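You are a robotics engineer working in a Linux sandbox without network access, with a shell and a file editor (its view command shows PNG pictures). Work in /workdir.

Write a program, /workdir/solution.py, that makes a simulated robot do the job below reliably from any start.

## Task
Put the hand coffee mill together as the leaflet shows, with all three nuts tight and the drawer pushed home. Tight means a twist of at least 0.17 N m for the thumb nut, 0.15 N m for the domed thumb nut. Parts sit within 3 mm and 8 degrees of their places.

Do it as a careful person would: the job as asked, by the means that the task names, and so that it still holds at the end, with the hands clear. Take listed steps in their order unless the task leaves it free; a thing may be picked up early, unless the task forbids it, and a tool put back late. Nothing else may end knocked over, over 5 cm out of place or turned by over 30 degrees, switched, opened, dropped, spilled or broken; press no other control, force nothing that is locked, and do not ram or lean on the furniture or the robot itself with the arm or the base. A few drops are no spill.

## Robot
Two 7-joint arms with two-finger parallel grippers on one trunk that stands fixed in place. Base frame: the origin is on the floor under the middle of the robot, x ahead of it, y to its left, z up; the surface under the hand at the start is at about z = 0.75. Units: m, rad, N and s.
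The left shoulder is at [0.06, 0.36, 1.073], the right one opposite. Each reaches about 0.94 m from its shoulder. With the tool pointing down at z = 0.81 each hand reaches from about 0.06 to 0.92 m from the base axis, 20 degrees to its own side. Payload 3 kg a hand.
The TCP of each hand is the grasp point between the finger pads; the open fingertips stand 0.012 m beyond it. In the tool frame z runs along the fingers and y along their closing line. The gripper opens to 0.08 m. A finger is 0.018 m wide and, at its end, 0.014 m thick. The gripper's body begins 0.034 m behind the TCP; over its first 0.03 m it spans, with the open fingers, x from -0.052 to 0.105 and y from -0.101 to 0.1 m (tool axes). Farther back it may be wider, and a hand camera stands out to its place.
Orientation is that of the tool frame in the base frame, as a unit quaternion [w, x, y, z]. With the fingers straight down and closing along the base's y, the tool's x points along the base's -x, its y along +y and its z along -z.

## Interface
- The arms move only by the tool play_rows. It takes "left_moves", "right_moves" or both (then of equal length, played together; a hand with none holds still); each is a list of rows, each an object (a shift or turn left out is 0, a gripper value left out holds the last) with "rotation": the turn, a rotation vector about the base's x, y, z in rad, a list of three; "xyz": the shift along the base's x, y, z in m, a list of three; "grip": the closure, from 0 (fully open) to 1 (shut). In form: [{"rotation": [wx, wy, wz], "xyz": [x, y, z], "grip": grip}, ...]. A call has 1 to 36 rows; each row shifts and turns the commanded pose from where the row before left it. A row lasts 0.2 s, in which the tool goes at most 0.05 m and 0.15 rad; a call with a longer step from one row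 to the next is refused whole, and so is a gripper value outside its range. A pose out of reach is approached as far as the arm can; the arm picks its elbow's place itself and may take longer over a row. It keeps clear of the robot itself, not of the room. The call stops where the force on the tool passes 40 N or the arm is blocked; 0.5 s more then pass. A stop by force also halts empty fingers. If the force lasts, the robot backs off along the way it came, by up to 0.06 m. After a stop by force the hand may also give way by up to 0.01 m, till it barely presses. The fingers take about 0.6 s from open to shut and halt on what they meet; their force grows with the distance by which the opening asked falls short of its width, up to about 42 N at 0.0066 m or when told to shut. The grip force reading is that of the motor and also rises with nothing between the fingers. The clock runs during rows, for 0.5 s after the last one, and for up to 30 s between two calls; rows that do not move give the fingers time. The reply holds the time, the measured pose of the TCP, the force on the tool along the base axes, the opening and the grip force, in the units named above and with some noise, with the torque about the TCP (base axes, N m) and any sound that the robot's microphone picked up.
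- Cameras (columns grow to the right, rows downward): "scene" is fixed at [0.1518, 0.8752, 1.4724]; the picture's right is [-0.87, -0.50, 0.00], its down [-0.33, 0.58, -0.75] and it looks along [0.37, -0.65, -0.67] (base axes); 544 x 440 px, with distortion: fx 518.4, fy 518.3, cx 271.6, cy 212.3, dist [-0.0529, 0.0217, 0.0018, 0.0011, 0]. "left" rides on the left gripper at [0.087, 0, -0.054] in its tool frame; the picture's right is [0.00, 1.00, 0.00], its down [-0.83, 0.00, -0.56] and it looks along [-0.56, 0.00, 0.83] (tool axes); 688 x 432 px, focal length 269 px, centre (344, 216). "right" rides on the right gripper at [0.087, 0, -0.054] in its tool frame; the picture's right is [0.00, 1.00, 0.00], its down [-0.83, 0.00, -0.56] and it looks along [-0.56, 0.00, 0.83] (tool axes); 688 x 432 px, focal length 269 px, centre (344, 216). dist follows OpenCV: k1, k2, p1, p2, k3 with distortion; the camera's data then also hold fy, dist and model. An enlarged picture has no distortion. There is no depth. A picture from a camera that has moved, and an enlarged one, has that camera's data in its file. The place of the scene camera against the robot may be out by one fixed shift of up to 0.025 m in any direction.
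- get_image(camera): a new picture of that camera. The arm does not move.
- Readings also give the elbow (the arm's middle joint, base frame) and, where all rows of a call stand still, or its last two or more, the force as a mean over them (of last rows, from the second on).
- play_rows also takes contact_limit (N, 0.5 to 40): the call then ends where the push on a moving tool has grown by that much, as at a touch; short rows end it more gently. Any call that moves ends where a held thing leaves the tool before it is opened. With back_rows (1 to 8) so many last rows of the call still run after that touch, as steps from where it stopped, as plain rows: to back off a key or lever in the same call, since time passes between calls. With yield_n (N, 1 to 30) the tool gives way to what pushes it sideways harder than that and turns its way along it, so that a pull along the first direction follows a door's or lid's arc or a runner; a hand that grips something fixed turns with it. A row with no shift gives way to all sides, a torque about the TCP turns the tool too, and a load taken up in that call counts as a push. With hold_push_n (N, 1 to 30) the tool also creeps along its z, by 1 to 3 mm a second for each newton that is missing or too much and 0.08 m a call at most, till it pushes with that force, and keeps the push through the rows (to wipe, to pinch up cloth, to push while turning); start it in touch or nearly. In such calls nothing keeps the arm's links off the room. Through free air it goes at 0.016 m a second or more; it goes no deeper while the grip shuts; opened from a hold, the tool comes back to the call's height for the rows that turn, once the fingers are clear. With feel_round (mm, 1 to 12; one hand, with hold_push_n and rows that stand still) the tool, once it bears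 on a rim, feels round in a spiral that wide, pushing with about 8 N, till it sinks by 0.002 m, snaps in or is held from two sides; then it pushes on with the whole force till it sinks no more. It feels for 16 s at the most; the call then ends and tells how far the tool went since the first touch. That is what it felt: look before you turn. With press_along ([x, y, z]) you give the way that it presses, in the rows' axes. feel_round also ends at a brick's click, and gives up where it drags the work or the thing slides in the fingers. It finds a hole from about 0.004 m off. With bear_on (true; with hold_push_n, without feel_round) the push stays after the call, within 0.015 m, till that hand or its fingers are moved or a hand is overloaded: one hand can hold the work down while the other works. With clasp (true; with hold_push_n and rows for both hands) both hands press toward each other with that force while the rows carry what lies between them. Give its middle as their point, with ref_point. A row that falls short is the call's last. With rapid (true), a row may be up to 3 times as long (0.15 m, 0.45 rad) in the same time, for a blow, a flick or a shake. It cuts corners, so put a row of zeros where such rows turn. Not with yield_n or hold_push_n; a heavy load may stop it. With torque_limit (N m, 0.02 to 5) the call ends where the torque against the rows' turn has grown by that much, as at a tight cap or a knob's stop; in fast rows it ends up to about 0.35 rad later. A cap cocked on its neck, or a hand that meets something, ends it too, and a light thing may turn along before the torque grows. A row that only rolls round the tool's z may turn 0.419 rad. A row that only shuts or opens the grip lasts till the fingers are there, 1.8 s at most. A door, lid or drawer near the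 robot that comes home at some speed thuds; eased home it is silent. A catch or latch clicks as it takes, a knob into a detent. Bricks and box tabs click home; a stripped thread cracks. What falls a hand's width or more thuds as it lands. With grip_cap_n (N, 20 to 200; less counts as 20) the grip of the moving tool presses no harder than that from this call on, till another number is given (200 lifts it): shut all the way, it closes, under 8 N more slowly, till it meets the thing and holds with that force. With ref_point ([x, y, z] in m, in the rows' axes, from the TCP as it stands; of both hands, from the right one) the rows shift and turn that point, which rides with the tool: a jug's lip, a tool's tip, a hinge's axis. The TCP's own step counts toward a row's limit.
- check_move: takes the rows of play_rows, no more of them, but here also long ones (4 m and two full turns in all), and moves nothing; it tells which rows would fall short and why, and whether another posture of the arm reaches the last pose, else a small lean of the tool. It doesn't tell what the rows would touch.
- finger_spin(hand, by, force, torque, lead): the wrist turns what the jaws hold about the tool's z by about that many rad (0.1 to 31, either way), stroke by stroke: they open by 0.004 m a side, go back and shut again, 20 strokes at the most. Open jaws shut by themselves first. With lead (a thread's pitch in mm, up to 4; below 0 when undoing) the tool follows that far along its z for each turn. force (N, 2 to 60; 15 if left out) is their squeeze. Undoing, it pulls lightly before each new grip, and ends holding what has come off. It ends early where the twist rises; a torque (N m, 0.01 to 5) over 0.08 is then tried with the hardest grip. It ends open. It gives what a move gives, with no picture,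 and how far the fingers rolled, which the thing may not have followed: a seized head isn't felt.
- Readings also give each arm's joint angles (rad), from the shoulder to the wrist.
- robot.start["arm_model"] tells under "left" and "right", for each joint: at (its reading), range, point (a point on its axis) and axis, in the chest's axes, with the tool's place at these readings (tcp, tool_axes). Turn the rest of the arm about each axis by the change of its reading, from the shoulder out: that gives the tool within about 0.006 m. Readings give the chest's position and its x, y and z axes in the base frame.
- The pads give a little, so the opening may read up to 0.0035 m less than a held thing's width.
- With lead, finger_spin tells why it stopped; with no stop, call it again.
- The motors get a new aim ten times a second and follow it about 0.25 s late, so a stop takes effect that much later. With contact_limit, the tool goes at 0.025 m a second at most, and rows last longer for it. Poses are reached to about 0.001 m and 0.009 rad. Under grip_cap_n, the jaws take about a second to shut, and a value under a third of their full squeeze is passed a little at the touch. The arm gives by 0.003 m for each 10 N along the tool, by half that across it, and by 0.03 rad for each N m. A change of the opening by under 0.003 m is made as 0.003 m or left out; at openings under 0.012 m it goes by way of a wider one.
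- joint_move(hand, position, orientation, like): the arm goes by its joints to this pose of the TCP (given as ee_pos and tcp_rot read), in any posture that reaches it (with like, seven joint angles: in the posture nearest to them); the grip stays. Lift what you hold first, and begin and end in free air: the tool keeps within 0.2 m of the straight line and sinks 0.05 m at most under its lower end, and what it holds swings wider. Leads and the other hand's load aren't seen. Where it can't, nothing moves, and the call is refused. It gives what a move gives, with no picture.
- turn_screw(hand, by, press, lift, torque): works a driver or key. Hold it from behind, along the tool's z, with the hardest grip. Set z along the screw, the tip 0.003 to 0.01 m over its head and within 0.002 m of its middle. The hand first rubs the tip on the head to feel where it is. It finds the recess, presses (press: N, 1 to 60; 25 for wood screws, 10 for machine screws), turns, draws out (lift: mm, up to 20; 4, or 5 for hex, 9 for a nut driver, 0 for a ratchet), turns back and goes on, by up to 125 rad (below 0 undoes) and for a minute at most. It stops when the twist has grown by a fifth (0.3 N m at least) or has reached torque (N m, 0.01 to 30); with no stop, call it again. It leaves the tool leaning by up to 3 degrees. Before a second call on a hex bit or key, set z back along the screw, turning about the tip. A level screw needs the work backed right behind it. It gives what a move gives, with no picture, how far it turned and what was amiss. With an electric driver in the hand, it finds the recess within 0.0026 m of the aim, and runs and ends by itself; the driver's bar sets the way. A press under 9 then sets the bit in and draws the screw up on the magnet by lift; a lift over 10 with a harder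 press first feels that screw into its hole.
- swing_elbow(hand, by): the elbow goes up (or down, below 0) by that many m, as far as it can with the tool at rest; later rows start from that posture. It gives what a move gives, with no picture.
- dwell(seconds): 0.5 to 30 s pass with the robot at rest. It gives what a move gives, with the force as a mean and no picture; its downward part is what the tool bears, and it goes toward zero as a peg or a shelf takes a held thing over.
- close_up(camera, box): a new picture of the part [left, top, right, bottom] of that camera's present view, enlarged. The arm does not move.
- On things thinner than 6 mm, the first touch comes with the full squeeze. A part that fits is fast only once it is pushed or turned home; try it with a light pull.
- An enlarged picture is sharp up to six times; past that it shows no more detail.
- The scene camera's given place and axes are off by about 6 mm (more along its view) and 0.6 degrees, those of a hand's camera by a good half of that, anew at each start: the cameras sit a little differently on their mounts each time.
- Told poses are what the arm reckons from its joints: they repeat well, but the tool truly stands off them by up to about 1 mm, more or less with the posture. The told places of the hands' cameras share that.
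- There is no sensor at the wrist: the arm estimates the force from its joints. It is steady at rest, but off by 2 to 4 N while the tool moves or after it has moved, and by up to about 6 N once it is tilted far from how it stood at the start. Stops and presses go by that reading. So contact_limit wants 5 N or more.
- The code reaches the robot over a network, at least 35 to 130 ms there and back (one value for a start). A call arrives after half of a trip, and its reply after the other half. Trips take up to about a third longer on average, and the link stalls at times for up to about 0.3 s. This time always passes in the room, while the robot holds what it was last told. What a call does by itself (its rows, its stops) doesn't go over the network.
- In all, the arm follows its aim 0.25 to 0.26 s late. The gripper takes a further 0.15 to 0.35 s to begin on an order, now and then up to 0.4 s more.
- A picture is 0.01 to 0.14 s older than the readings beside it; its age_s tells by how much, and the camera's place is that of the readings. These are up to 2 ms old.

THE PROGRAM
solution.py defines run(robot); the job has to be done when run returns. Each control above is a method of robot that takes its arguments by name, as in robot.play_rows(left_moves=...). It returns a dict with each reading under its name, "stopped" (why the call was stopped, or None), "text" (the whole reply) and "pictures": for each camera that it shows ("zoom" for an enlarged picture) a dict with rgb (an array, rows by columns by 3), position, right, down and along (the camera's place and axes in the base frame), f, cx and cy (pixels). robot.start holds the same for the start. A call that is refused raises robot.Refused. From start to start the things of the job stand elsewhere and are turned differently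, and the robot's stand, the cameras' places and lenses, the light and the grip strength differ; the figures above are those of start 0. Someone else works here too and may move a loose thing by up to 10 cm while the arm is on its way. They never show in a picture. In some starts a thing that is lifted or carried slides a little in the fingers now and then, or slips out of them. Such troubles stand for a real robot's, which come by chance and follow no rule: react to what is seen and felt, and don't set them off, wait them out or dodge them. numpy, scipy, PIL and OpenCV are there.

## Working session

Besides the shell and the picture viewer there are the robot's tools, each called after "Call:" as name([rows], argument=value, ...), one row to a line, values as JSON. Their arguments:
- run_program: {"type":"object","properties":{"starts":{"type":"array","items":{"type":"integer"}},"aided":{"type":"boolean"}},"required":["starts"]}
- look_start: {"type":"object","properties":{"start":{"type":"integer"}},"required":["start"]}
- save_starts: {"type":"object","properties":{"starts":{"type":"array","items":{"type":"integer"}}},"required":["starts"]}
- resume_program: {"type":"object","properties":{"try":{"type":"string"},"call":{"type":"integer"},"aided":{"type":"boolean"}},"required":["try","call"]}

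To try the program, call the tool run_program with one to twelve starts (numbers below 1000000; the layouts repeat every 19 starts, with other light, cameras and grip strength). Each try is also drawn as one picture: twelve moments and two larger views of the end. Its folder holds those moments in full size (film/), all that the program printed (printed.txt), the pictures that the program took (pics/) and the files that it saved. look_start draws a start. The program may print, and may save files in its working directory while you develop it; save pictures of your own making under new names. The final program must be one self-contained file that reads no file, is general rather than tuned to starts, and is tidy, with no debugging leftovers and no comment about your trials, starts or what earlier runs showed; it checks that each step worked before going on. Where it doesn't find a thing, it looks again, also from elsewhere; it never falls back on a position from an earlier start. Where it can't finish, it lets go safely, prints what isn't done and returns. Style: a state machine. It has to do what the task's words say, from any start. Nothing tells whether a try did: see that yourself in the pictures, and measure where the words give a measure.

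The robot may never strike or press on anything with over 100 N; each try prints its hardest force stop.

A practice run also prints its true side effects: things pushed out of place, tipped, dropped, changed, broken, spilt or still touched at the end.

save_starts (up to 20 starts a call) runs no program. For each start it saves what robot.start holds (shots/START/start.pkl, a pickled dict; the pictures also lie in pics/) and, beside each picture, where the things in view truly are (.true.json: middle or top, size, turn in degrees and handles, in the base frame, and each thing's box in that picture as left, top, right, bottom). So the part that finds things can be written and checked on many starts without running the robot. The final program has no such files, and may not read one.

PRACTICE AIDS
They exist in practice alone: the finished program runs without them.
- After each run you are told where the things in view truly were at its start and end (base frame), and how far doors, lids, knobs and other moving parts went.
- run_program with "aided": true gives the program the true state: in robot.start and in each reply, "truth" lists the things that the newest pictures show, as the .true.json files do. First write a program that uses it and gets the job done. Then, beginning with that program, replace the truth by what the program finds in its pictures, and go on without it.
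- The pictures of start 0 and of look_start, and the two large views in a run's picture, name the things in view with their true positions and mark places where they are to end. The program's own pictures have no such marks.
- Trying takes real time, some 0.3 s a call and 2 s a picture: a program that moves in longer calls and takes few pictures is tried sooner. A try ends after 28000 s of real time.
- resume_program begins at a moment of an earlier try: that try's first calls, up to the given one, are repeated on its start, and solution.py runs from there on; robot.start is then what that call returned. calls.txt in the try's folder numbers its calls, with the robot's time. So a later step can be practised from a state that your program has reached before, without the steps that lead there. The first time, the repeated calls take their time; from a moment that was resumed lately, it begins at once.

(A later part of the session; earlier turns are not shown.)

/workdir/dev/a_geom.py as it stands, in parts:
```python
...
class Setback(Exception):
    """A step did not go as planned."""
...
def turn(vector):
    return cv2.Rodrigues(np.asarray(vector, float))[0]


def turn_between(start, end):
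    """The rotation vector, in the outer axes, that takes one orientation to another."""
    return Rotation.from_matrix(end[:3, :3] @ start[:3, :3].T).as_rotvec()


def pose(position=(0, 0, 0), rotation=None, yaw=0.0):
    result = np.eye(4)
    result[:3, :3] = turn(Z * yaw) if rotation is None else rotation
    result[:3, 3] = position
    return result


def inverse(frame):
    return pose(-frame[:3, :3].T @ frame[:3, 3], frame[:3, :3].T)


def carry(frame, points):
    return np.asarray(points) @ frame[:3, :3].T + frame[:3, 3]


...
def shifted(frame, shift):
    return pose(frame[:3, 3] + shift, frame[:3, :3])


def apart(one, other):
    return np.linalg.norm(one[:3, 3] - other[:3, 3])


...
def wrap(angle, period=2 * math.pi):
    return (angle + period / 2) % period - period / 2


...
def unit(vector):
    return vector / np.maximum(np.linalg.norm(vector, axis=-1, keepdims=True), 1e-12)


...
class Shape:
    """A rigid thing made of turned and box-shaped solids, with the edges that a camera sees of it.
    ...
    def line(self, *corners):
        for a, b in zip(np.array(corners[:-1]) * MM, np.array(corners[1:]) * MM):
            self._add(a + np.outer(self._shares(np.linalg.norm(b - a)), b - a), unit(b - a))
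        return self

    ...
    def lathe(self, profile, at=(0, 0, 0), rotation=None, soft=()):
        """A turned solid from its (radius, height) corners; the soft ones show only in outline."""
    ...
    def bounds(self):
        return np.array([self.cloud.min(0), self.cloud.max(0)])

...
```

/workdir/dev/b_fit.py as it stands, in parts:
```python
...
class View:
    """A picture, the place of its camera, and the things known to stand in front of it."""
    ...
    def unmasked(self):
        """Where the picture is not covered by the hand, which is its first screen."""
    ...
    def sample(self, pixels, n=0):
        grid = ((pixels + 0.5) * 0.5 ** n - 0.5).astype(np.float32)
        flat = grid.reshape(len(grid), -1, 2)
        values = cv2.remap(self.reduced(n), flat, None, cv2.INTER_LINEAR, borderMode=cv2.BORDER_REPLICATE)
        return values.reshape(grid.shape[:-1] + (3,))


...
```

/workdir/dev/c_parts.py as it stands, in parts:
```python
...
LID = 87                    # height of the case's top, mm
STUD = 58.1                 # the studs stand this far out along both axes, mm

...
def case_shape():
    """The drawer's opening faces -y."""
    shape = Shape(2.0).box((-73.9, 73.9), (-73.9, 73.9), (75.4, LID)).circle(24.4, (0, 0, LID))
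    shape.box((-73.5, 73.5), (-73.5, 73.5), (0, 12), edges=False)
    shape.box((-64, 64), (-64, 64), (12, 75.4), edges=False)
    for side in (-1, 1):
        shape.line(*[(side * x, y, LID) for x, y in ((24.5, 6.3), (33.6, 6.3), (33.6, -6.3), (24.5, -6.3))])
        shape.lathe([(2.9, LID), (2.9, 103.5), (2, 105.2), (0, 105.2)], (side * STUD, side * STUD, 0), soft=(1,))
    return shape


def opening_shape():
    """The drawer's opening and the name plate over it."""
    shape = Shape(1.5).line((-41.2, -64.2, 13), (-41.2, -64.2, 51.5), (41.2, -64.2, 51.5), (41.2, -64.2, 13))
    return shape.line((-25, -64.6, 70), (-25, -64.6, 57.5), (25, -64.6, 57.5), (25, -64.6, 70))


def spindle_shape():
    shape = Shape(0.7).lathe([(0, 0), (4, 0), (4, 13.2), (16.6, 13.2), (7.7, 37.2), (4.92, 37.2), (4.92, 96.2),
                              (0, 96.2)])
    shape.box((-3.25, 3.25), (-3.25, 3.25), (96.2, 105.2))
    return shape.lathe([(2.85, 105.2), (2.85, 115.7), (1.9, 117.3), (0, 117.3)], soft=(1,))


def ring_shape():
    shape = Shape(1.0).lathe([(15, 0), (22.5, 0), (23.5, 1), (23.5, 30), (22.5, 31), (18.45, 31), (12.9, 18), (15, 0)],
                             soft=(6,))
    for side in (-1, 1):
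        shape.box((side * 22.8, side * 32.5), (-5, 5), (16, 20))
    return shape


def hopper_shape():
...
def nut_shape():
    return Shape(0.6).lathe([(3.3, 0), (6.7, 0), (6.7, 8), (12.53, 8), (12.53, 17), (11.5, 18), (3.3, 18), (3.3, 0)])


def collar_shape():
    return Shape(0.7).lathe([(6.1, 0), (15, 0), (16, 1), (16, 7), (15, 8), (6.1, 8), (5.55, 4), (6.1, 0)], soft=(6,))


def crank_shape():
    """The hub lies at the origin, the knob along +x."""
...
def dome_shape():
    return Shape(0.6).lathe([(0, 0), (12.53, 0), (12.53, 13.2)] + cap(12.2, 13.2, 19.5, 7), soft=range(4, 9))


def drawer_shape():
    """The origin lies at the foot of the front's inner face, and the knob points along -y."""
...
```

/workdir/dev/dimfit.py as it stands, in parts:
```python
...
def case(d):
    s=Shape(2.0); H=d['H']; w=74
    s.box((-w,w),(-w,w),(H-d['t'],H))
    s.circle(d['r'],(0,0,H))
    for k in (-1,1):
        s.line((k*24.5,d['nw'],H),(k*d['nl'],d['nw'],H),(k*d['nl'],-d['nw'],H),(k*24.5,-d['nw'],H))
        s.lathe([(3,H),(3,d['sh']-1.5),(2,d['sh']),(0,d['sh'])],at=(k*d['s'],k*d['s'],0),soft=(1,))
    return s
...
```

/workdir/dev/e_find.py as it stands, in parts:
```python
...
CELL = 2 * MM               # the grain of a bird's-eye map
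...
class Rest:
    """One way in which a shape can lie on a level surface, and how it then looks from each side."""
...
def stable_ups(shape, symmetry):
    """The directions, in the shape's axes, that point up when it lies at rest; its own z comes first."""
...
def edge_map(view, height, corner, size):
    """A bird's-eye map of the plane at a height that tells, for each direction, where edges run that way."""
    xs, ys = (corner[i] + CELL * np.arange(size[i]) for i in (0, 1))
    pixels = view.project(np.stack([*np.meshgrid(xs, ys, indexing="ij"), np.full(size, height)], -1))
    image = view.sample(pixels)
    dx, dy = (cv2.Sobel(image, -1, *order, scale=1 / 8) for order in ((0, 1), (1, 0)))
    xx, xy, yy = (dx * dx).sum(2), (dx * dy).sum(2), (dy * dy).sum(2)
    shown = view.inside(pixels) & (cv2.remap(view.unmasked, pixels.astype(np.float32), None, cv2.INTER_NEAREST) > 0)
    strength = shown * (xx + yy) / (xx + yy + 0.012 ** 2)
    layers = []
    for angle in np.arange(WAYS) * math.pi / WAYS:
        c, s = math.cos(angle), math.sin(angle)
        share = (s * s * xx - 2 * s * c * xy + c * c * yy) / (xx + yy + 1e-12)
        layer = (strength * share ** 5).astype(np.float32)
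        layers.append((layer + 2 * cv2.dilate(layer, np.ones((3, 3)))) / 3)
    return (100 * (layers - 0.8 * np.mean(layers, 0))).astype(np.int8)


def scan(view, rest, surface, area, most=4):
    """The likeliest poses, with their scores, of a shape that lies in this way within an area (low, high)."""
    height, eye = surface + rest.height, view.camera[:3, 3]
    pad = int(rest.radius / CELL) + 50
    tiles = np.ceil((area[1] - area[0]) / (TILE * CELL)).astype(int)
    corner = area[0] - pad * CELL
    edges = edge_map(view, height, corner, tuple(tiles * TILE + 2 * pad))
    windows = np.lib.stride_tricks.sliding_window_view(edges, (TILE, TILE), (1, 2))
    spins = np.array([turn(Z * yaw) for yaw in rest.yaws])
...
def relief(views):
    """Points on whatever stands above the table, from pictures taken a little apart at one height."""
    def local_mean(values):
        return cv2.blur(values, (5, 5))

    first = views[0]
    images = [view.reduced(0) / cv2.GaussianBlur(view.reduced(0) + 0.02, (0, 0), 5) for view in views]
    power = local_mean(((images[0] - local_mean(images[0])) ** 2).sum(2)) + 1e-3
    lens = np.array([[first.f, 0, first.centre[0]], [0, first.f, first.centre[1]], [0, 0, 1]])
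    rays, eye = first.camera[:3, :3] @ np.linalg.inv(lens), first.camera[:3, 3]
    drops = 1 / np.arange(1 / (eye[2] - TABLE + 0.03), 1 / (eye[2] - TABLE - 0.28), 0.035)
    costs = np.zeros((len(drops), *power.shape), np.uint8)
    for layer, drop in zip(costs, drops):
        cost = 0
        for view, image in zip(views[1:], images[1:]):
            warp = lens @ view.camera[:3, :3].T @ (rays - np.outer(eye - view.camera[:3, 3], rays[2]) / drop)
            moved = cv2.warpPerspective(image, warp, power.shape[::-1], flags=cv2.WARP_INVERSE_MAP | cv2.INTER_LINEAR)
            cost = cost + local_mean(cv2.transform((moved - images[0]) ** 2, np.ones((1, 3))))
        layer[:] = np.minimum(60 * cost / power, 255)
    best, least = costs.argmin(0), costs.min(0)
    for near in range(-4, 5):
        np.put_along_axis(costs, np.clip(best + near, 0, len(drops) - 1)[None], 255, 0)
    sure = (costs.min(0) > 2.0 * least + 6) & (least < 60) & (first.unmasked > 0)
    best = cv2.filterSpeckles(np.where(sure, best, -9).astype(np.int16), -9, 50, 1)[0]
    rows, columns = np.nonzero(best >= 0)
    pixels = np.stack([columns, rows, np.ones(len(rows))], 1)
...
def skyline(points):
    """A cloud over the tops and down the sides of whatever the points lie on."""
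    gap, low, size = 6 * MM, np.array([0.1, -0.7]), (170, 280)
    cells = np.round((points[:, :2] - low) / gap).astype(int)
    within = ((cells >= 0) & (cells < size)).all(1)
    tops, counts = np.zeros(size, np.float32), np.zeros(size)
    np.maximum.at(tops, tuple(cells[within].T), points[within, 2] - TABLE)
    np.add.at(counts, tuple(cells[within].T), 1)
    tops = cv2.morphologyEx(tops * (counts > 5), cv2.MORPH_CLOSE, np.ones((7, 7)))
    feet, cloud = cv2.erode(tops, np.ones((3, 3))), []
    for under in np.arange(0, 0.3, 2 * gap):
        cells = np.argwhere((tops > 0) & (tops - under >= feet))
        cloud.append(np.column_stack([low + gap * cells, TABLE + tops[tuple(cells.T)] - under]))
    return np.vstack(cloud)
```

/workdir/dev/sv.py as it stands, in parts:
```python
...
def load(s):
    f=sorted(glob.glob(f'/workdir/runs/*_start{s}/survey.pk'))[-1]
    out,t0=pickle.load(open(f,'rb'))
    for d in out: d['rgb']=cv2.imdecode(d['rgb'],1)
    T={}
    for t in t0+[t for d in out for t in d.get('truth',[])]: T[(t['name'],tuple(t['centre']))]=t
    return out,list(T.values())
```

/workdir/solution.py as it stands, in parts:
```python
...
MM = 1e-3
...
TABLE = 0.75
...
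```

View /workdir/m1.png

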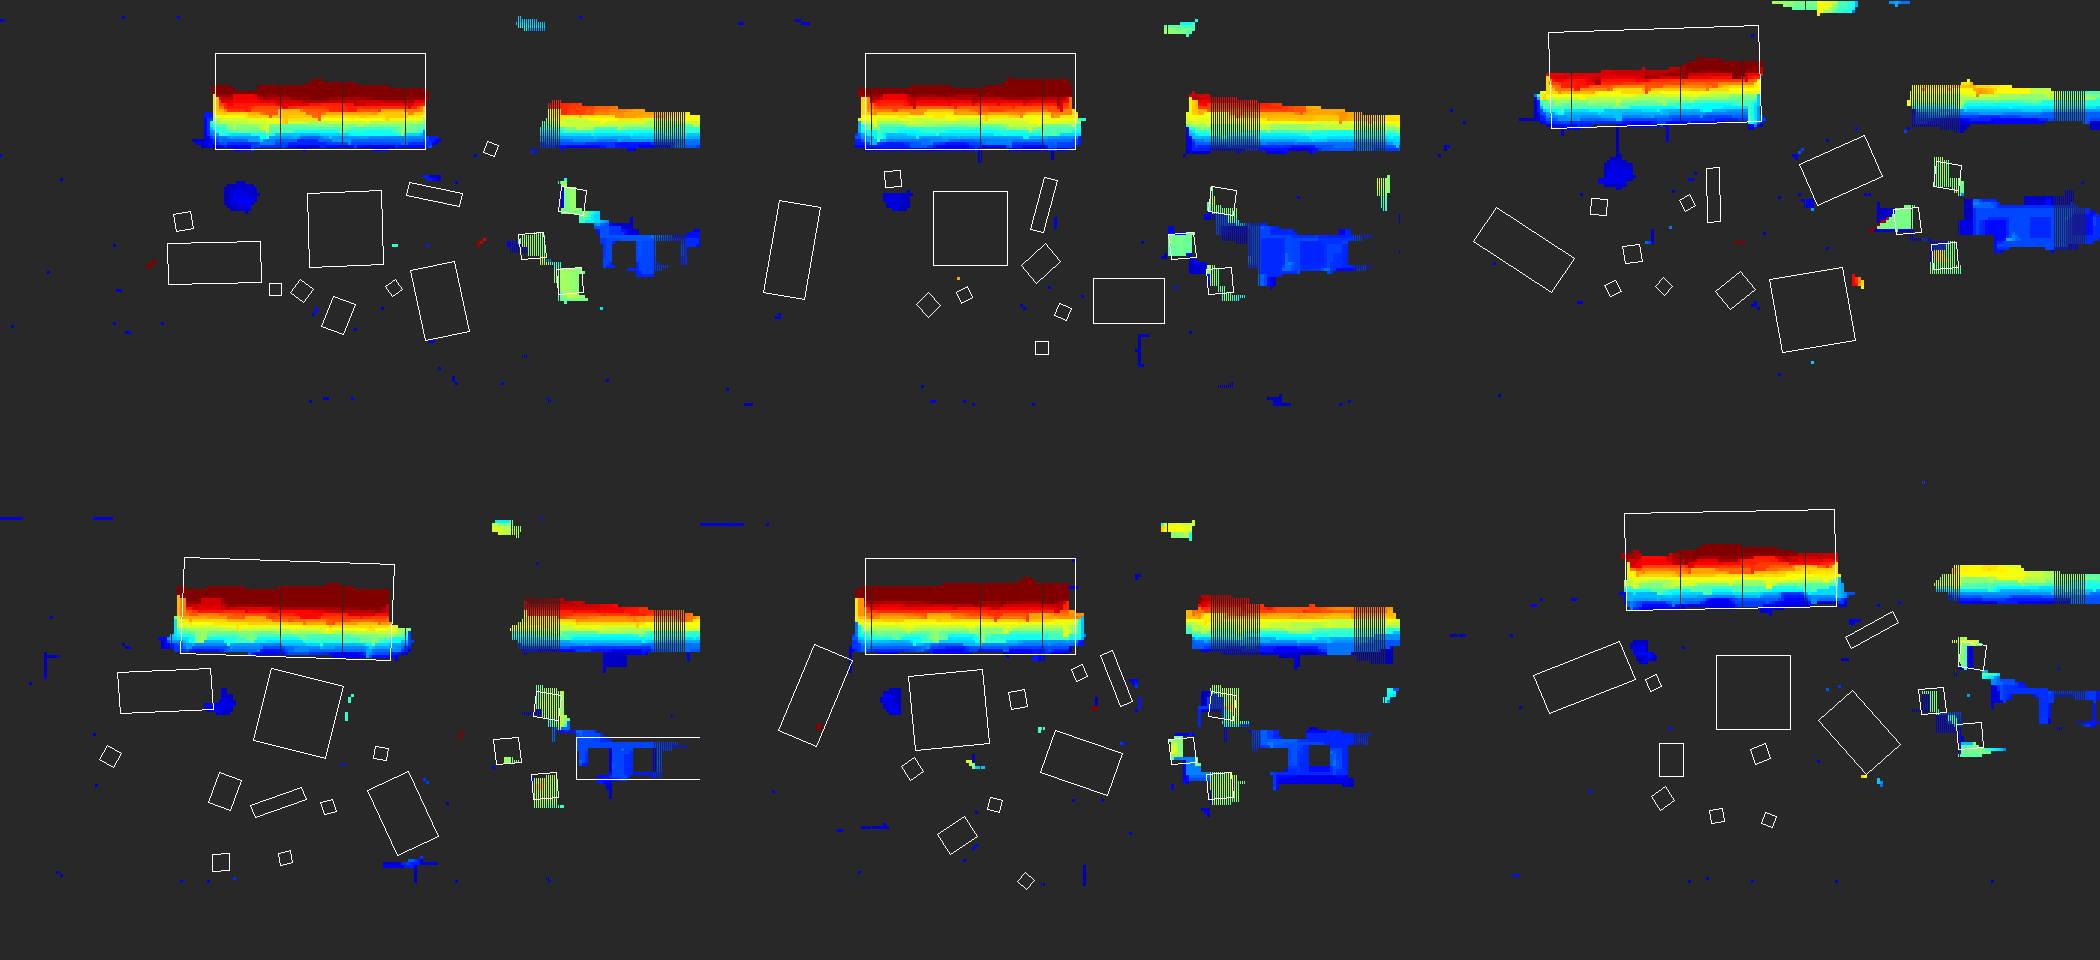

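```bash
cd /workdir && python3 - <<'E'
s=open('dev/e_find.py').read()
s=s.replace('''            moved = cv2.warpPerspective(image, warp, power.shape[::-1], flags=cv2.WARP_INVERSE_MAP | cv2.INTER_LINEAR)
''','''            moved = cv2.warpPerspective(image * view.unmasked[..., None], warp, power.shape[::-1],
                                        flags=cv2.WARP_INVERSE_MAP | cv2.INTER_LINEAR)
''').replace('''    power = local_mean(((images[0]''','''    images = [image * view.unmasked[..., None] for view, image in zip(views, images)]
    power = local_mean(((images[0]''').replace('''cv2.warpPerspective(image * view.unmasked[..., None], warp, power.shape[::-1],
                                        flags=''','''cv2.warpPerspective(image, warp, power.shape[::-1], flags=''')
s=s.replace('''    feet, cloud =''','''    _, islands, sizes, _ = cv2.connectedComponentsWithStats(cv2.dilate((tops > 0).astype(np.uint8), np.ones((3, 3))))
    tops[np.bincount(islands[tops > 0], minlength=len(sizes))[islands] < 12] = 0
    feet, cloud =''')
s=s.replace('''    image = view.sample(pixels)
''','''    image = view.sample(pixels, int(np.clip(math.log2(CELL * view.f / (view.camera[2, 3] - height)), 0, 3)))
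''')
s=s.replace('''def scan(view, rest, surface, area, most=4):''','''def scan(view, rest, surface, area, most=8):''')
open('dev/e_find.py','w').write(s)

s=open('dev/c_parts.py').read()
s=s.replace('''(side * STUD, side * STUD, 0), soft=(1,))
    return shape
''','''(side * STUD, side * STUD, 0), soft=(1,))
    shape.cloud = shape.cloud[np.linalg.norm(shape.cloud[:, :2], axis=1) > 24.4 * MM]
    return shape
''')
s=s.replace('''    shape = Shape(1.5).line((-41.2, -64.2, 13), (-41.2, -64.2, 51.5), (41.2, -64.2, 51.5), (41.2, -64.2, 13))
    return shape.line((-25, -64.6, 70), (-25, -64.6, 57.5), (25, -64.6, 57.5), (25, -64.6, 70))
''','''    shape = Shape(1.5).line((-41.2, -64.2, 13), (-41.2, -64.2, 51.5), (41.2, -64.2, 51.5), (41.2, -64.2, 13))
    return shape.box((-64, 64), (-64, 64), (12, 75.4), edges=False)
''').replace('''"""The drawer's opening and the name plate over it."""''','''"""The rim of the drawer's opening in the case."""''')
i=s.index('def spindle_shape'); j=s.index('def ring_shape')
s=s[:i]+'''THREADED_TIP = [(2.85, 105.2), (2.85, 115.7), (1.9, 117.3), (0, 117.3)]


def spindle_shape():
    shape = Shape(0.7).lathe([(0, 0), (4, 0), (4, 13.2), (16.6, 13.2), (7.7, 37.2), (4.92, 37.2), (4.92, 96.2),
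                              (0, 96.2)])
    shape.box((-3.25, 3.25), (-3.25, 3.25), (96.2, 105.2), edges=False)
    return shape.lathe(THREADED_TIP, soft=(1,))


def square_shape():
    """The spindle's upper end, about the middle of its square."""
    shape = Shape(0.3).box((-3.25, 3.25), (-3.25, 3.25), (-4.5, 4.5))
    shape.lathe([(4.92, -12), (4.92, -4.5), (0, -4.5)], soft=(), at=(0, 0, 0))
    return shape.lathe(THREADED_TIP, (0, 0, -SQUARE), soft=(1,))


'''.replace(', soft=(), at=(0, 0, 0)','')+s[j:]
s=s.replace('''STUD = 58.1 ''','''SQUARE = 100.7              # height of the middle of the square on the spindle, mm
STUD = 58.1 ''')
s+='''

ROUND = 24                  # the symmetry of a part that looks alike all round
ACROSS, ALONG = (Y, -Y), (X, -X)

# Where the fingers may close on a part: the middle between them and the closing lines (None for any line across
# its z), in its axes; the width; how far the fingertips go past the middle; whether the part can be fitted so.
Pinch = namedtuple("Pinch", "centre closings width depth fits", defaults=(True,))


def seat(x, y, z, yaw=0.0):
    return pose(np.array([x, y, z]) * MM, yaw=yaw)


@dataclass(eq=False)
class Part:
    """A part of the mill: what it looks like, how it is held and fitted, and what is known of it."""

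    name: str
    shape: Shape
    symmetry: int                   # how many turns about its z look alike
    tint: tuple                     # see View.tint
    pinches: list
    entry: np.ndarray = None        # where the hand lets go of it, in the case's axes
    gates: tuple = ()               # how far before the entry the hand stops to take aim, mm
    way: tuple = (0, 0, 1)          # from the entry back along the way that it comes
    rest_of_way: float = 0          # how far it is then screwed or pushed on, mm
    reversible: bool = False
    frame: np.ndarray = None        # its pose when last seen
    known: bool = False
    mounted: bool = False
    done: bool = False

    @cached_property
    def rests(self):
        ups = [up for up in stable_ups(self.shape, self.symmetry) if not (self.reversible and up[2] < -0.9)]
        return [Rest(self.shape, up, self.symmetry) for up in ups]

    @property
    def cloud(self):
        return carry(self.frame, self.shape.cloud)

    def middle(self, frame=None):
        return carry(self.frame if frame is None else frame, self.shape.bounds.mean(0))


def mill_parts():
    """The parts in the order of the leaflet."""
    plate = [Pinch(48.3 * side * axis + 82 * Z, (axis, -axis), 51.3, 5) for axis in (Y, X) for side in (-1, 1)]
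    walls = [Pinch((37.6 * side, y, 29), ALONG, 4.8, 7, y < 20) for y in (16, 56, 96) for side in (-1, 1)]
    nuts = [Part(f"{which} thumb nut", nut_shape(), ROUND, (0.15, -0.56), [Pinch((0, 0, 13), None, 25, 6.5)],
                 seat(side * STUD, side * STUD, 98), (11,), rest_of_way=7)
            for which, side in (("first", 1), ("second", -1))]
    return [
        Part("case", case_shape(), 2, (0.35, -0.2), plate),
        Part("spindle", spindle_shape(), ROUND, (0.08, -0.06), [Pinch((0, 0, 82), None, 9.8, 6)],
             seat(0, 0, 54), (56, 17)),
        Part("ring burr", ring_shape(), 2, (0.04, 0.0),
             [Pinch((0, 0, 26), None, 47, 4.5), Pinch((0, 0, 14), None, 47, 5, False)], seat(0, 0, 67), (111, 24)),
        Part("hopper", hopper_shape(), 2, (0.44, -1.1),
             [Pinch((0, 0, 48.5), None, 22, 6), Pinch((0, 0, 51), None, 22, 4, False),
              Pinch((0, 0, 2), ACROSS, 68.2, 4, False)], seat(0, 0, LID, math.pi / 4), (91, 60, 21)),
        *nuts,
        Part("collar", collar_shape(), ROUND, (0.77, -0.13), [Pinch((0, 0, 4), None, 32, 2.8)],
             seat(0, 0, 141), (34,), reversible=True),
        Part("crank", crank_shape(), 1, (0.07, 0.06),
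             [Pinch((24, 0, 5.9), (Y,), 11.2, 4.7), Pinch((45, 0, 5.9), ACROSS, 11.2, 4.7, False),
              Pinch((85, 0, 27), None, 25.7, 6, False), Pinch((45, 0, 5.9), (Z, -Z), 3.8, 4, False)],
             seat(0, 0, 150), (25, 12)),
        Part("domed nut", dome_shape(), ROUND, (0.03, 0.03), [Pinch((0, 0, 6.6), None, 25, 5.2)],
             seat(0, 0, 165), (11,), rest_of_way=5),
        Part("drawer", drawer_shape(), 1, (0.33, -0.27), [*walls, Pinch((0, 113.8, 29), ACROSS, 4.8, 7, False)],
             seat(0, -101, 13.5), (88,), (0, -1, 0), 36.8),
    ]
'''
open('dev/c_parts.py','w').write(s)
E
cat > dev/d_arm.py <<'E'


# --------------------------------------------------------------------------- the arms

DOWN = np.diag([-1.0, 1.0, -1.0])
CAMERA = pose((0.0866, 0, -0.0539), turn(-Y * 0.5975) @ turn(Z * math.pi / 2))
SPAN = 0.08                 # the widest opening
TOUCH = 8                   # the push, in N, at which a guarded move stops

# The hand as boxes (lowest corner, highest corner) in the tool's axes, and the wrist behind it as a rod.
BODY = np.array([[(-22, -101, -60), (22, 101, -34)], [(-32, -104, -125), (32, 104, -60)],
                 [(-52, -25, -90), (-22, 25, -45)]]) * MM
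CAMERA_BOXES = np.array([[(70, -16, -72), (106, 16, -35)], [(22, -8, -100), (70, 8, -62)]]) * MM
HULL = np.vstack([BODY, CAMERA_BOXES])
HULL_CORNERS = np.vstack([list(product(*box.T)) for box in HULL])
FINGER = np.array([[(-9.3, 0, -6.6), (9.3, 14.5, 12)], [(-10.5, 7, -16), (10.5, 21, -6.6)],
                   [(-10.8, 12, -34), (10.8, 28, -16)]]) * MM
WRIST = (-0.15 * Z, -0.23 * Z, 0.052)
FOREARM_RADIUS = 0.072


class Dropped(Setback):
    """What the hand held has left it."""


def stance(position, heading, lean=0.0):
    """A tool pose with a level closing line. With heading 0 the camera is on the robot's side of the hand;
    a lean above 0 raises the camera."""
    return pose(position, turn(Z * heading) @ turn(Y * lean) @ DOWN)


def heading_of(tool):
    return math.atan2(-tool[0, 1], tool[1, 1])


def tip_drop(lean):
    """How far the lowest corner of a finger lies under the TCP."""
    return (12 * math.cos(lean) + 8 * abs(math.sin(lean))) * MM


def finger_boxes(opening):
    finger = FINGER + Y * opening / 2
    return np.vstack([finger, np.sort(finger * (1, -1, 1), axis=1)])


def boxes_shape(boxes):
    shape = Shape(3.0)
    for box in boxes:
        shape.box(*box.T / MM, edges=False)
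    return shape


def gap_to_boxes(points, boxes, enough=0.03):
    """The least distance from any of the points to any of the boxes, up to enough; below 0 inside one."""
    points = points[((points > boxes[:, 0].min(0) - enough) & (points < boxes[:, 1].max(0) + enough)).all(1)]
    for low, high in boxes:
        out = np.maximum(low - points, points - high)
        inmost = np.maximum(np.maximum(out[:, 0], out[:, 1]), out[:, 2])
        near = inmost < enough
        gaps = np.linalg.norm(np.maximum(out[near], 0), axis=1) + np.minimum(inmost[near], 0)
        enough = gaps.min(initial=enough)
    return enough


def gap_to_rod(points, a, b, radius):
    share = np.clip((points - a) @ (b - a) / ((b - a) @ (b - a)), 0, 1)
    return np.linalg.norm(points - a - np.outer(share, b - a), axis=1).min(initial=1.0) - radius


def room(tool, opening, cloud, finger_weight=3):
    """How near the hand comes to the table and to a cloud; a gap at the fingers counts for more."""
    cloud = cloud[cloud[:, 2] > min(tool[2, 3], carry(tool, HULL_CORNERS)[:, 2].min()) - 0.045]
    cloud = carry(inverse(tool), cloud[((cloud - carry(tool, -0.1 * Z)) ** 2).sum(1) < 0.22 ** 2])
    return min(finger_weight * gap_to_boxes(cloud, finger_boxes(opening)), gap_to_boxes(cloud, HULL),
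               gap_to_rod(cloud, *WRIST), carry(tool, HULL_CORNERS)[:, 2].min() - TABLE)


def between(start, end, swing=None, stride=0.04):
    """Poses along a straight way, the last of them its end; swing is the change of heading."""
    if swing is None:
        swing = wrap(heading_of(end) - heading_of(start))
    shift, rest = end[:3, 3] - start[:3, 3], turn_between(start, turn(-Z * swing) @ end[:3, :3])
    count = math.ceil(max(np.linalg.norm(shift) / stride, (abs(swing) + np.linalg.norm(rest)) / 0.135, 1))
    return [pose(start[:3, 3] + s * shift, turn(Z * s * swing) @ turn(s * rest) @ start[:3, :3])
            for s in np.arange(1, count + 1) / count]


class Arm:
    """One arm: its readings, its joints' geometry, its camera, and the calls that move it."""

    def __init__(self, robot, side):
        self.robot, self.side = robot, side
        self.reading = robot.start
        model = robot.start["arm_model"][side]
        chest = pose(robot.start["chest position"], np.array(robot.start["chest axes"]).T)
        self.rest, self.limits = np.array(model["at"]), np.array(model["range"])
        self.pivots, self.axes = carry(chest, model["point"]), unit(np.array(model["axis"]) @ chest[:3, :3].T)
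        self.tool_at_rest = self.tool
        self.mount = np.eye(4)          # the camera's true pose in the axes of its told pose
        self.white = None
        self.calibrated = False

    # ---- readings

    def read(self, name):
        return np.array(self.reading[f"{self.side}_{name}"])

    @property
    def tool(self):
        w, x, y, z = self.read("tcp_rot")
        return pose(self.read("ee_pos"), Rotation.from_quat([x, y, z, w]).as_matrix())

    @property
    def joints(self):
        return self.read("joint angles")

    @property
    def opening(self):
        return float(self.read("opening"))

    # ---- geometry

    def links(self, joints):
        """The tool's pose, and each joint's place and axis, at these angles."""
        rotation, shift, pivots, axes = np.eye(3), np.zeros(3), [], []
        for pivot, axis, angle in zip(self.pivots, self.axes, joints - self.rest):
            pivots.append(rotation @ pivot + shift)
            axes.append(rotation @ axis)
            rotation = rotation @ turn(axis * angle)
            shift = pivots[-1] - rotation @ pivot
        return pose(shift, rotation) @ self.tool_at_rest, np.array(pivots), np.array(axes)

    def bearing(self, position):
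        x, y, _ = position - self.pivots[0]
        return math.atan2(y, x)

    def slack(self, joints):
        """How far the joints are from their limits, and the elbow from being straight."""
        return min((joints - self.limits[:, 0]).min(), (self.limits[:, 1] - joints).min(), joints[3] - 0.5)

    def _approach(self, target, joints, upright=0.0):
        """The joint angles one least step nearer to a tool pose, and how far off the tool was before it."""
        tool, pivots, axes = self.links(joints)
        error = np.r_[target[:3, 3] - tool[:3, 3], 0.3 * turn_between(tool, target)]
        jacobian = np.vstack([np.cross(axes, tool[:3, 3] - pivots).T, 0.3 * axes.T])
        wish = -upright * joints * (np.arange(7) == 2)
        step = wish + jacobian.T @ np.linalg.solve(jacobian @ jacobian.T + 1e-5 * np.eye(6), error - jacobian @ wish)
        return joints + step / max(1, np.abs(step).max() / 0.5), np.linalg.norm(error)

    def solve(self, target):
        """Joint angles for a tool pose, elbow up and well inside the limits; None if there are none."""
        wrist = carry(target, -0.207 * Z)
        if np.linalg.norm(wrist - self.pivots[0]) > 0.81:
            return None
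        bearing, middle = self.bearing(wrist), self.limits[6].mean()
        roll = (heading_of(target) - bearing) * np.sign(self.axes[6, 2])
        joints = np.array([bearing * np.sign(self.axes[0, 2]), 0.2, 0, 2.0, 0, 1.0, roll])
        for count in range(16):
            joints, error = self._approach(target, joints, 0.5)
            if count > 2 and error < 0.5 * MM:
                joints[6] = middle + wrap(joints[6] - middle)
                return joints if self.slack(joints) > 0.2 and abs(joints[4]) < 1.7 else None
        return None

    def track(self, poses):
        """The joint angles that the arm will take along these poses; None if it cannot follow them freely."""
        joints, track = self.joints, []
        least = min(0.06, self.slack(joints) - 0.02)
        for target in poses:
            for _ in range(3):
                joints, error = self._approach(target, joints)
            if error > 2 * MM or self.slack(joints) < least:
                return None
            track.append(joints)
        return track

    def forearm_room(self, joints, cloud):
        elbow, wrist = self.links(joints)[1][3:5]
        return min(gap_to_rod(cloud[::5], wrist, elbow, FOREARM_RADIUS), min(elbow[2], wrist[2]) - FOREARM_RADIUS - TABLE)

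    def cloud(self, tool, joints, opening):
        """Points over the hand, the wrist and the forearm."""
        elbow, wrist = self.links(joints)[1][3:5]
        ball = unit(np.array([way for way in product((-2, -1, 0, 1, 2), repeat=3) if max(np.abs(way)) == 2]))
        rods = ((carry(tool, WRIST[0]), carry(tool, WRIST[1]), WRIST[2]), (wrist, elbow, FOREARM_RADIUS))
        balls = [centre + radius * ball for a, b, radius in rods for centre in np.linspace(a, b, 8)]
        return np.vstack([carry(tool, boxes_shape([*finger_boxes(opening), *HULL]).cloud), *balls])

    # ---- calls

    def call(self, name, **arguments):
        try:
            reply = getattr(self.robot, name)(**arguments)
        except self.robot.Refused as refusal:
            raise Setback(f"{name} was refused: {refusal}")
        if f"{self.side}_ee_pos" in reply:
            self.reading = reply
        if "left the tool" in (reply.get("stopped") or ""):
            raise Dropped("the part slipped out of the fingers")
        return reply

    def play(self, rows, guard=None):
        """Plays rows. With a guard (N) a touch ends them quietly; otherwise any stop is a setback."""
        options = {"contact_limit": guard} if guard else {}
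        for first in range(0, len(rows), 36):
            stopped = self.call("play_rows", **{f"{self.side}_moves": rows[first:first + 36]}, **options)["stopped"]
            if stopped and guard:
                return
            if stopped:
                raise Setback(f"the {self.side} arm was stopped: {stopped}")

    def follow(self, poses, opening=None, guard=None):
        poses = [self.tool, *poses]
        rows = [{"xyz": (b[:3, 3] - a[:3, 3]).tolist(), "rotation": turn_between(a, b).tolist()}
                for a, b in zip(poses[:-1], poses[1:])]
        if opening is not None:
            rows[len(rows) // 3].update(self.grip_row(opening))
        self.play(rows, guard)

    def go(self, target):
        self.follow(between(self.tool, target, stride=0.02))

    def shift(self, shift):
        self.go(shifted(self.tool, shift))

    def settle(self, target):
        """Goes to a pose nearby and takes up what the arm falls short of it."""
        for _ in range(3):
            if apart(self.tool, target) > 0.25 * MM or np.linalg.norm(turn_between(self.tool, target)) > 0.005:
                self.go(target)

    def feel(self, target, guard=TOUCH):
        """Goes slowly to a pose, or till it touches something; returns how far it fell short."""
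        way = unit(target[:3, 3] - self.tool[:3, 3])
        self.follow(between(self.tool, target, stride=5 * MM), guard=guard)
        return (target[:3, 3] - self.tool[:3, 3]) @ way

    def swing_to(self, target, joints):
        x, y, z, w = Rotation.from_matrix(target[:3, :3]).as_quat().tolist()
        self.call("joint_move", hand=self.side, position=target[:3, 3].tolist(), orientation=[w, x, y, z],
                  like=joints.tolist())

    @staticmethod
    def grip_row(opening):
        return {"grip": float(np.clip(1 - opening / SPAN, 0, 1))}

    def grip(self, opening):
        self.play([self.grip_row(opening)])

    def look(self, points=None):
        """A picture of the hand's camera, enlarged round the points if there are any."""
        if points is None:
            picture = self.call("get_image", camera=self.side)["pictures"][self.side]
        else:
            lens = self.robot.start["pictures"][self.side]
            size = np.array(lens["rgb"].shape[1::-1])
            seen = carry(inverse(self.tool @ CAMERA @ self.mount), points)
            pixels = [lens["cx"], lens["cy"]] + lens["f"] * seen[:, :2] / np.maximum(seen[:, 2:], 0.01)
            pixels = np.clip(pixels, 0, size)
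            half = size / 2 * np.clip((np.ptp(pixels, axis=0) / size).max(), 1 / 6, 0.99)
            middle = np.clip((pixels.min(0) + pixels.max(0)) / 2, half, size - half)
            box = [int(round(edge)) for edge in (*(middle - half), *(middle + half))]
            picture = self.call("close_up", camera=self.side, box=box)["pictures"]["zoom"]
        view = View(picture, self.mount)
        view.screens = [(boxes_shape([*finger_boxes(self.opening), BODY[0]]), self.tool)]
        return view
E
python3 - <<'E'
import pickle,numpy as np,glob,sys
sys.path.insert(0,'/workdir/dev')
for f in 'a_geom b_fit c_parts d_arm e_find'.split(): exec(open(f'/workdir/dev/{f}.py').read())
for s in (0,5,11):
    st=pickle.load(open(f'/workdir/shots/{s}/start.pkl','rb'))
    class R: start=st
    for side in('left','right'):
        a=Arm(R,side); v=View(st['pictures'][side]); D=inverse(a.tool@CAMERA)@v.told
        print(s,side,a.tool[:3,3],(D[:3,3]/MM).round(2),turn_between(np.eye(4),D).round(4),v.f,v.centre)
print([k for k in st if k not in('pictures',)], st['pictures']['left'].keys())
E
grep -h "grip\|open" runs/014_start19/printed.txt | head -5 | cut -c1-330
```

```text
0 left [0.4731 0.3902 1.1225] [-0.07  0.34  0.56] [-0.0019  0.0005 -0.0005] 269.1 [343.5 215.5]
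0 right [ 0.5654 -0.0155  1.13  ] [ 0.1  -0.08 -0.42] [-0.0009  0.     -0.0006] 269.1 [343.5 215.5]
5 left [0.4326 0.5076 1.1233] [0.2  0.1  0.92] [-0.     -0.0013  0.0016] 269.1 [343.5 215.5]
5 right [0.4055 0.0616 1.1071] [ 0.    0.15 -0.05] [-0.0009 -0.0007  0.0013] 269.1 [343.5 215.5]
11 left [0.4002 0.347  1.0324] [ 0.4  -0.28  0.41] [ 0.0015  0.0003 -0.0008] 269.1 [343.5 215.5]
11 right [0.5601 0.0357 1.0399] [-0.1  -0.19 -0.25] [ 0.0008  0.0008 -0.0007] 269.1 [343.5 215.5]
['stopped', 'text', 't', 'left_ee_pos', 'left_tcp_rot', 'left_ft_force', 'left_wrist_torque', 'left_opening', 'left_finger_force', 'left_joint angles', 'left_elbow', 'right_ee_pos', 'right_tcp_rot', 'right_ft_force', 'right_wrist_torque', 'right_opening', 'right_finger_force', 'right_joint angles', 'right_elbow', 'chest position', 'chest axes', 'arm_model'] dict_keys(['position', 'right', 'down', 'along', 'f', 'cx', 'cy', 'age_s', 'rgb'])
   jm t 4.1 p [0.5001, 0.1002, 1.0001] F [0.4, 1.9, -2.0] M [-0.21, 0.0, -0.06] open 0.08 0.0 q [0.78, 0.33, 0.03, 1.81, -0.01, 1.0, -0.19] | None {}
   down t 25.2 p [0.4881, -0.0063, 0.786] F [1.4, 2.3, -1.8] M [-0.27, 0.02, 0.13] open 0.0205 0.0 q [0.3, 0.67, 0.41, 1.92, -0.37, 0.94, -3.02] | None {}
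   shut t 26.4 p [0.4876, -0.0065, 0.7858] F [1.2, 2.2, -1.2] M [-0.33, 0.1, 0.15] open 0.0047 23.7 q [0.3, 0.67, 0.41, 1.92, -0.37, 0.94, -3.02] | None {}
   front t 36.7 p [0.6537, 0.0945, 0.7985] F [0.4, 0.6, -2.6] M [0.03, -0.05, 0.22] open 0.0047 24.0 q [0.53, 0.9, 0.12, 1.48, 0.27, 0.6, -1.15] | None {}
   in t 38.3 p [0.6548, 0.1162, 0.798] F [0.0, -0.4, -1.4] M [0.09, -0.04, 0.13] open 0.0047 24.1 q [0.56, 0.95, 0.11, 1.4, 0.25, 0.63, -1.11] | None {}
```

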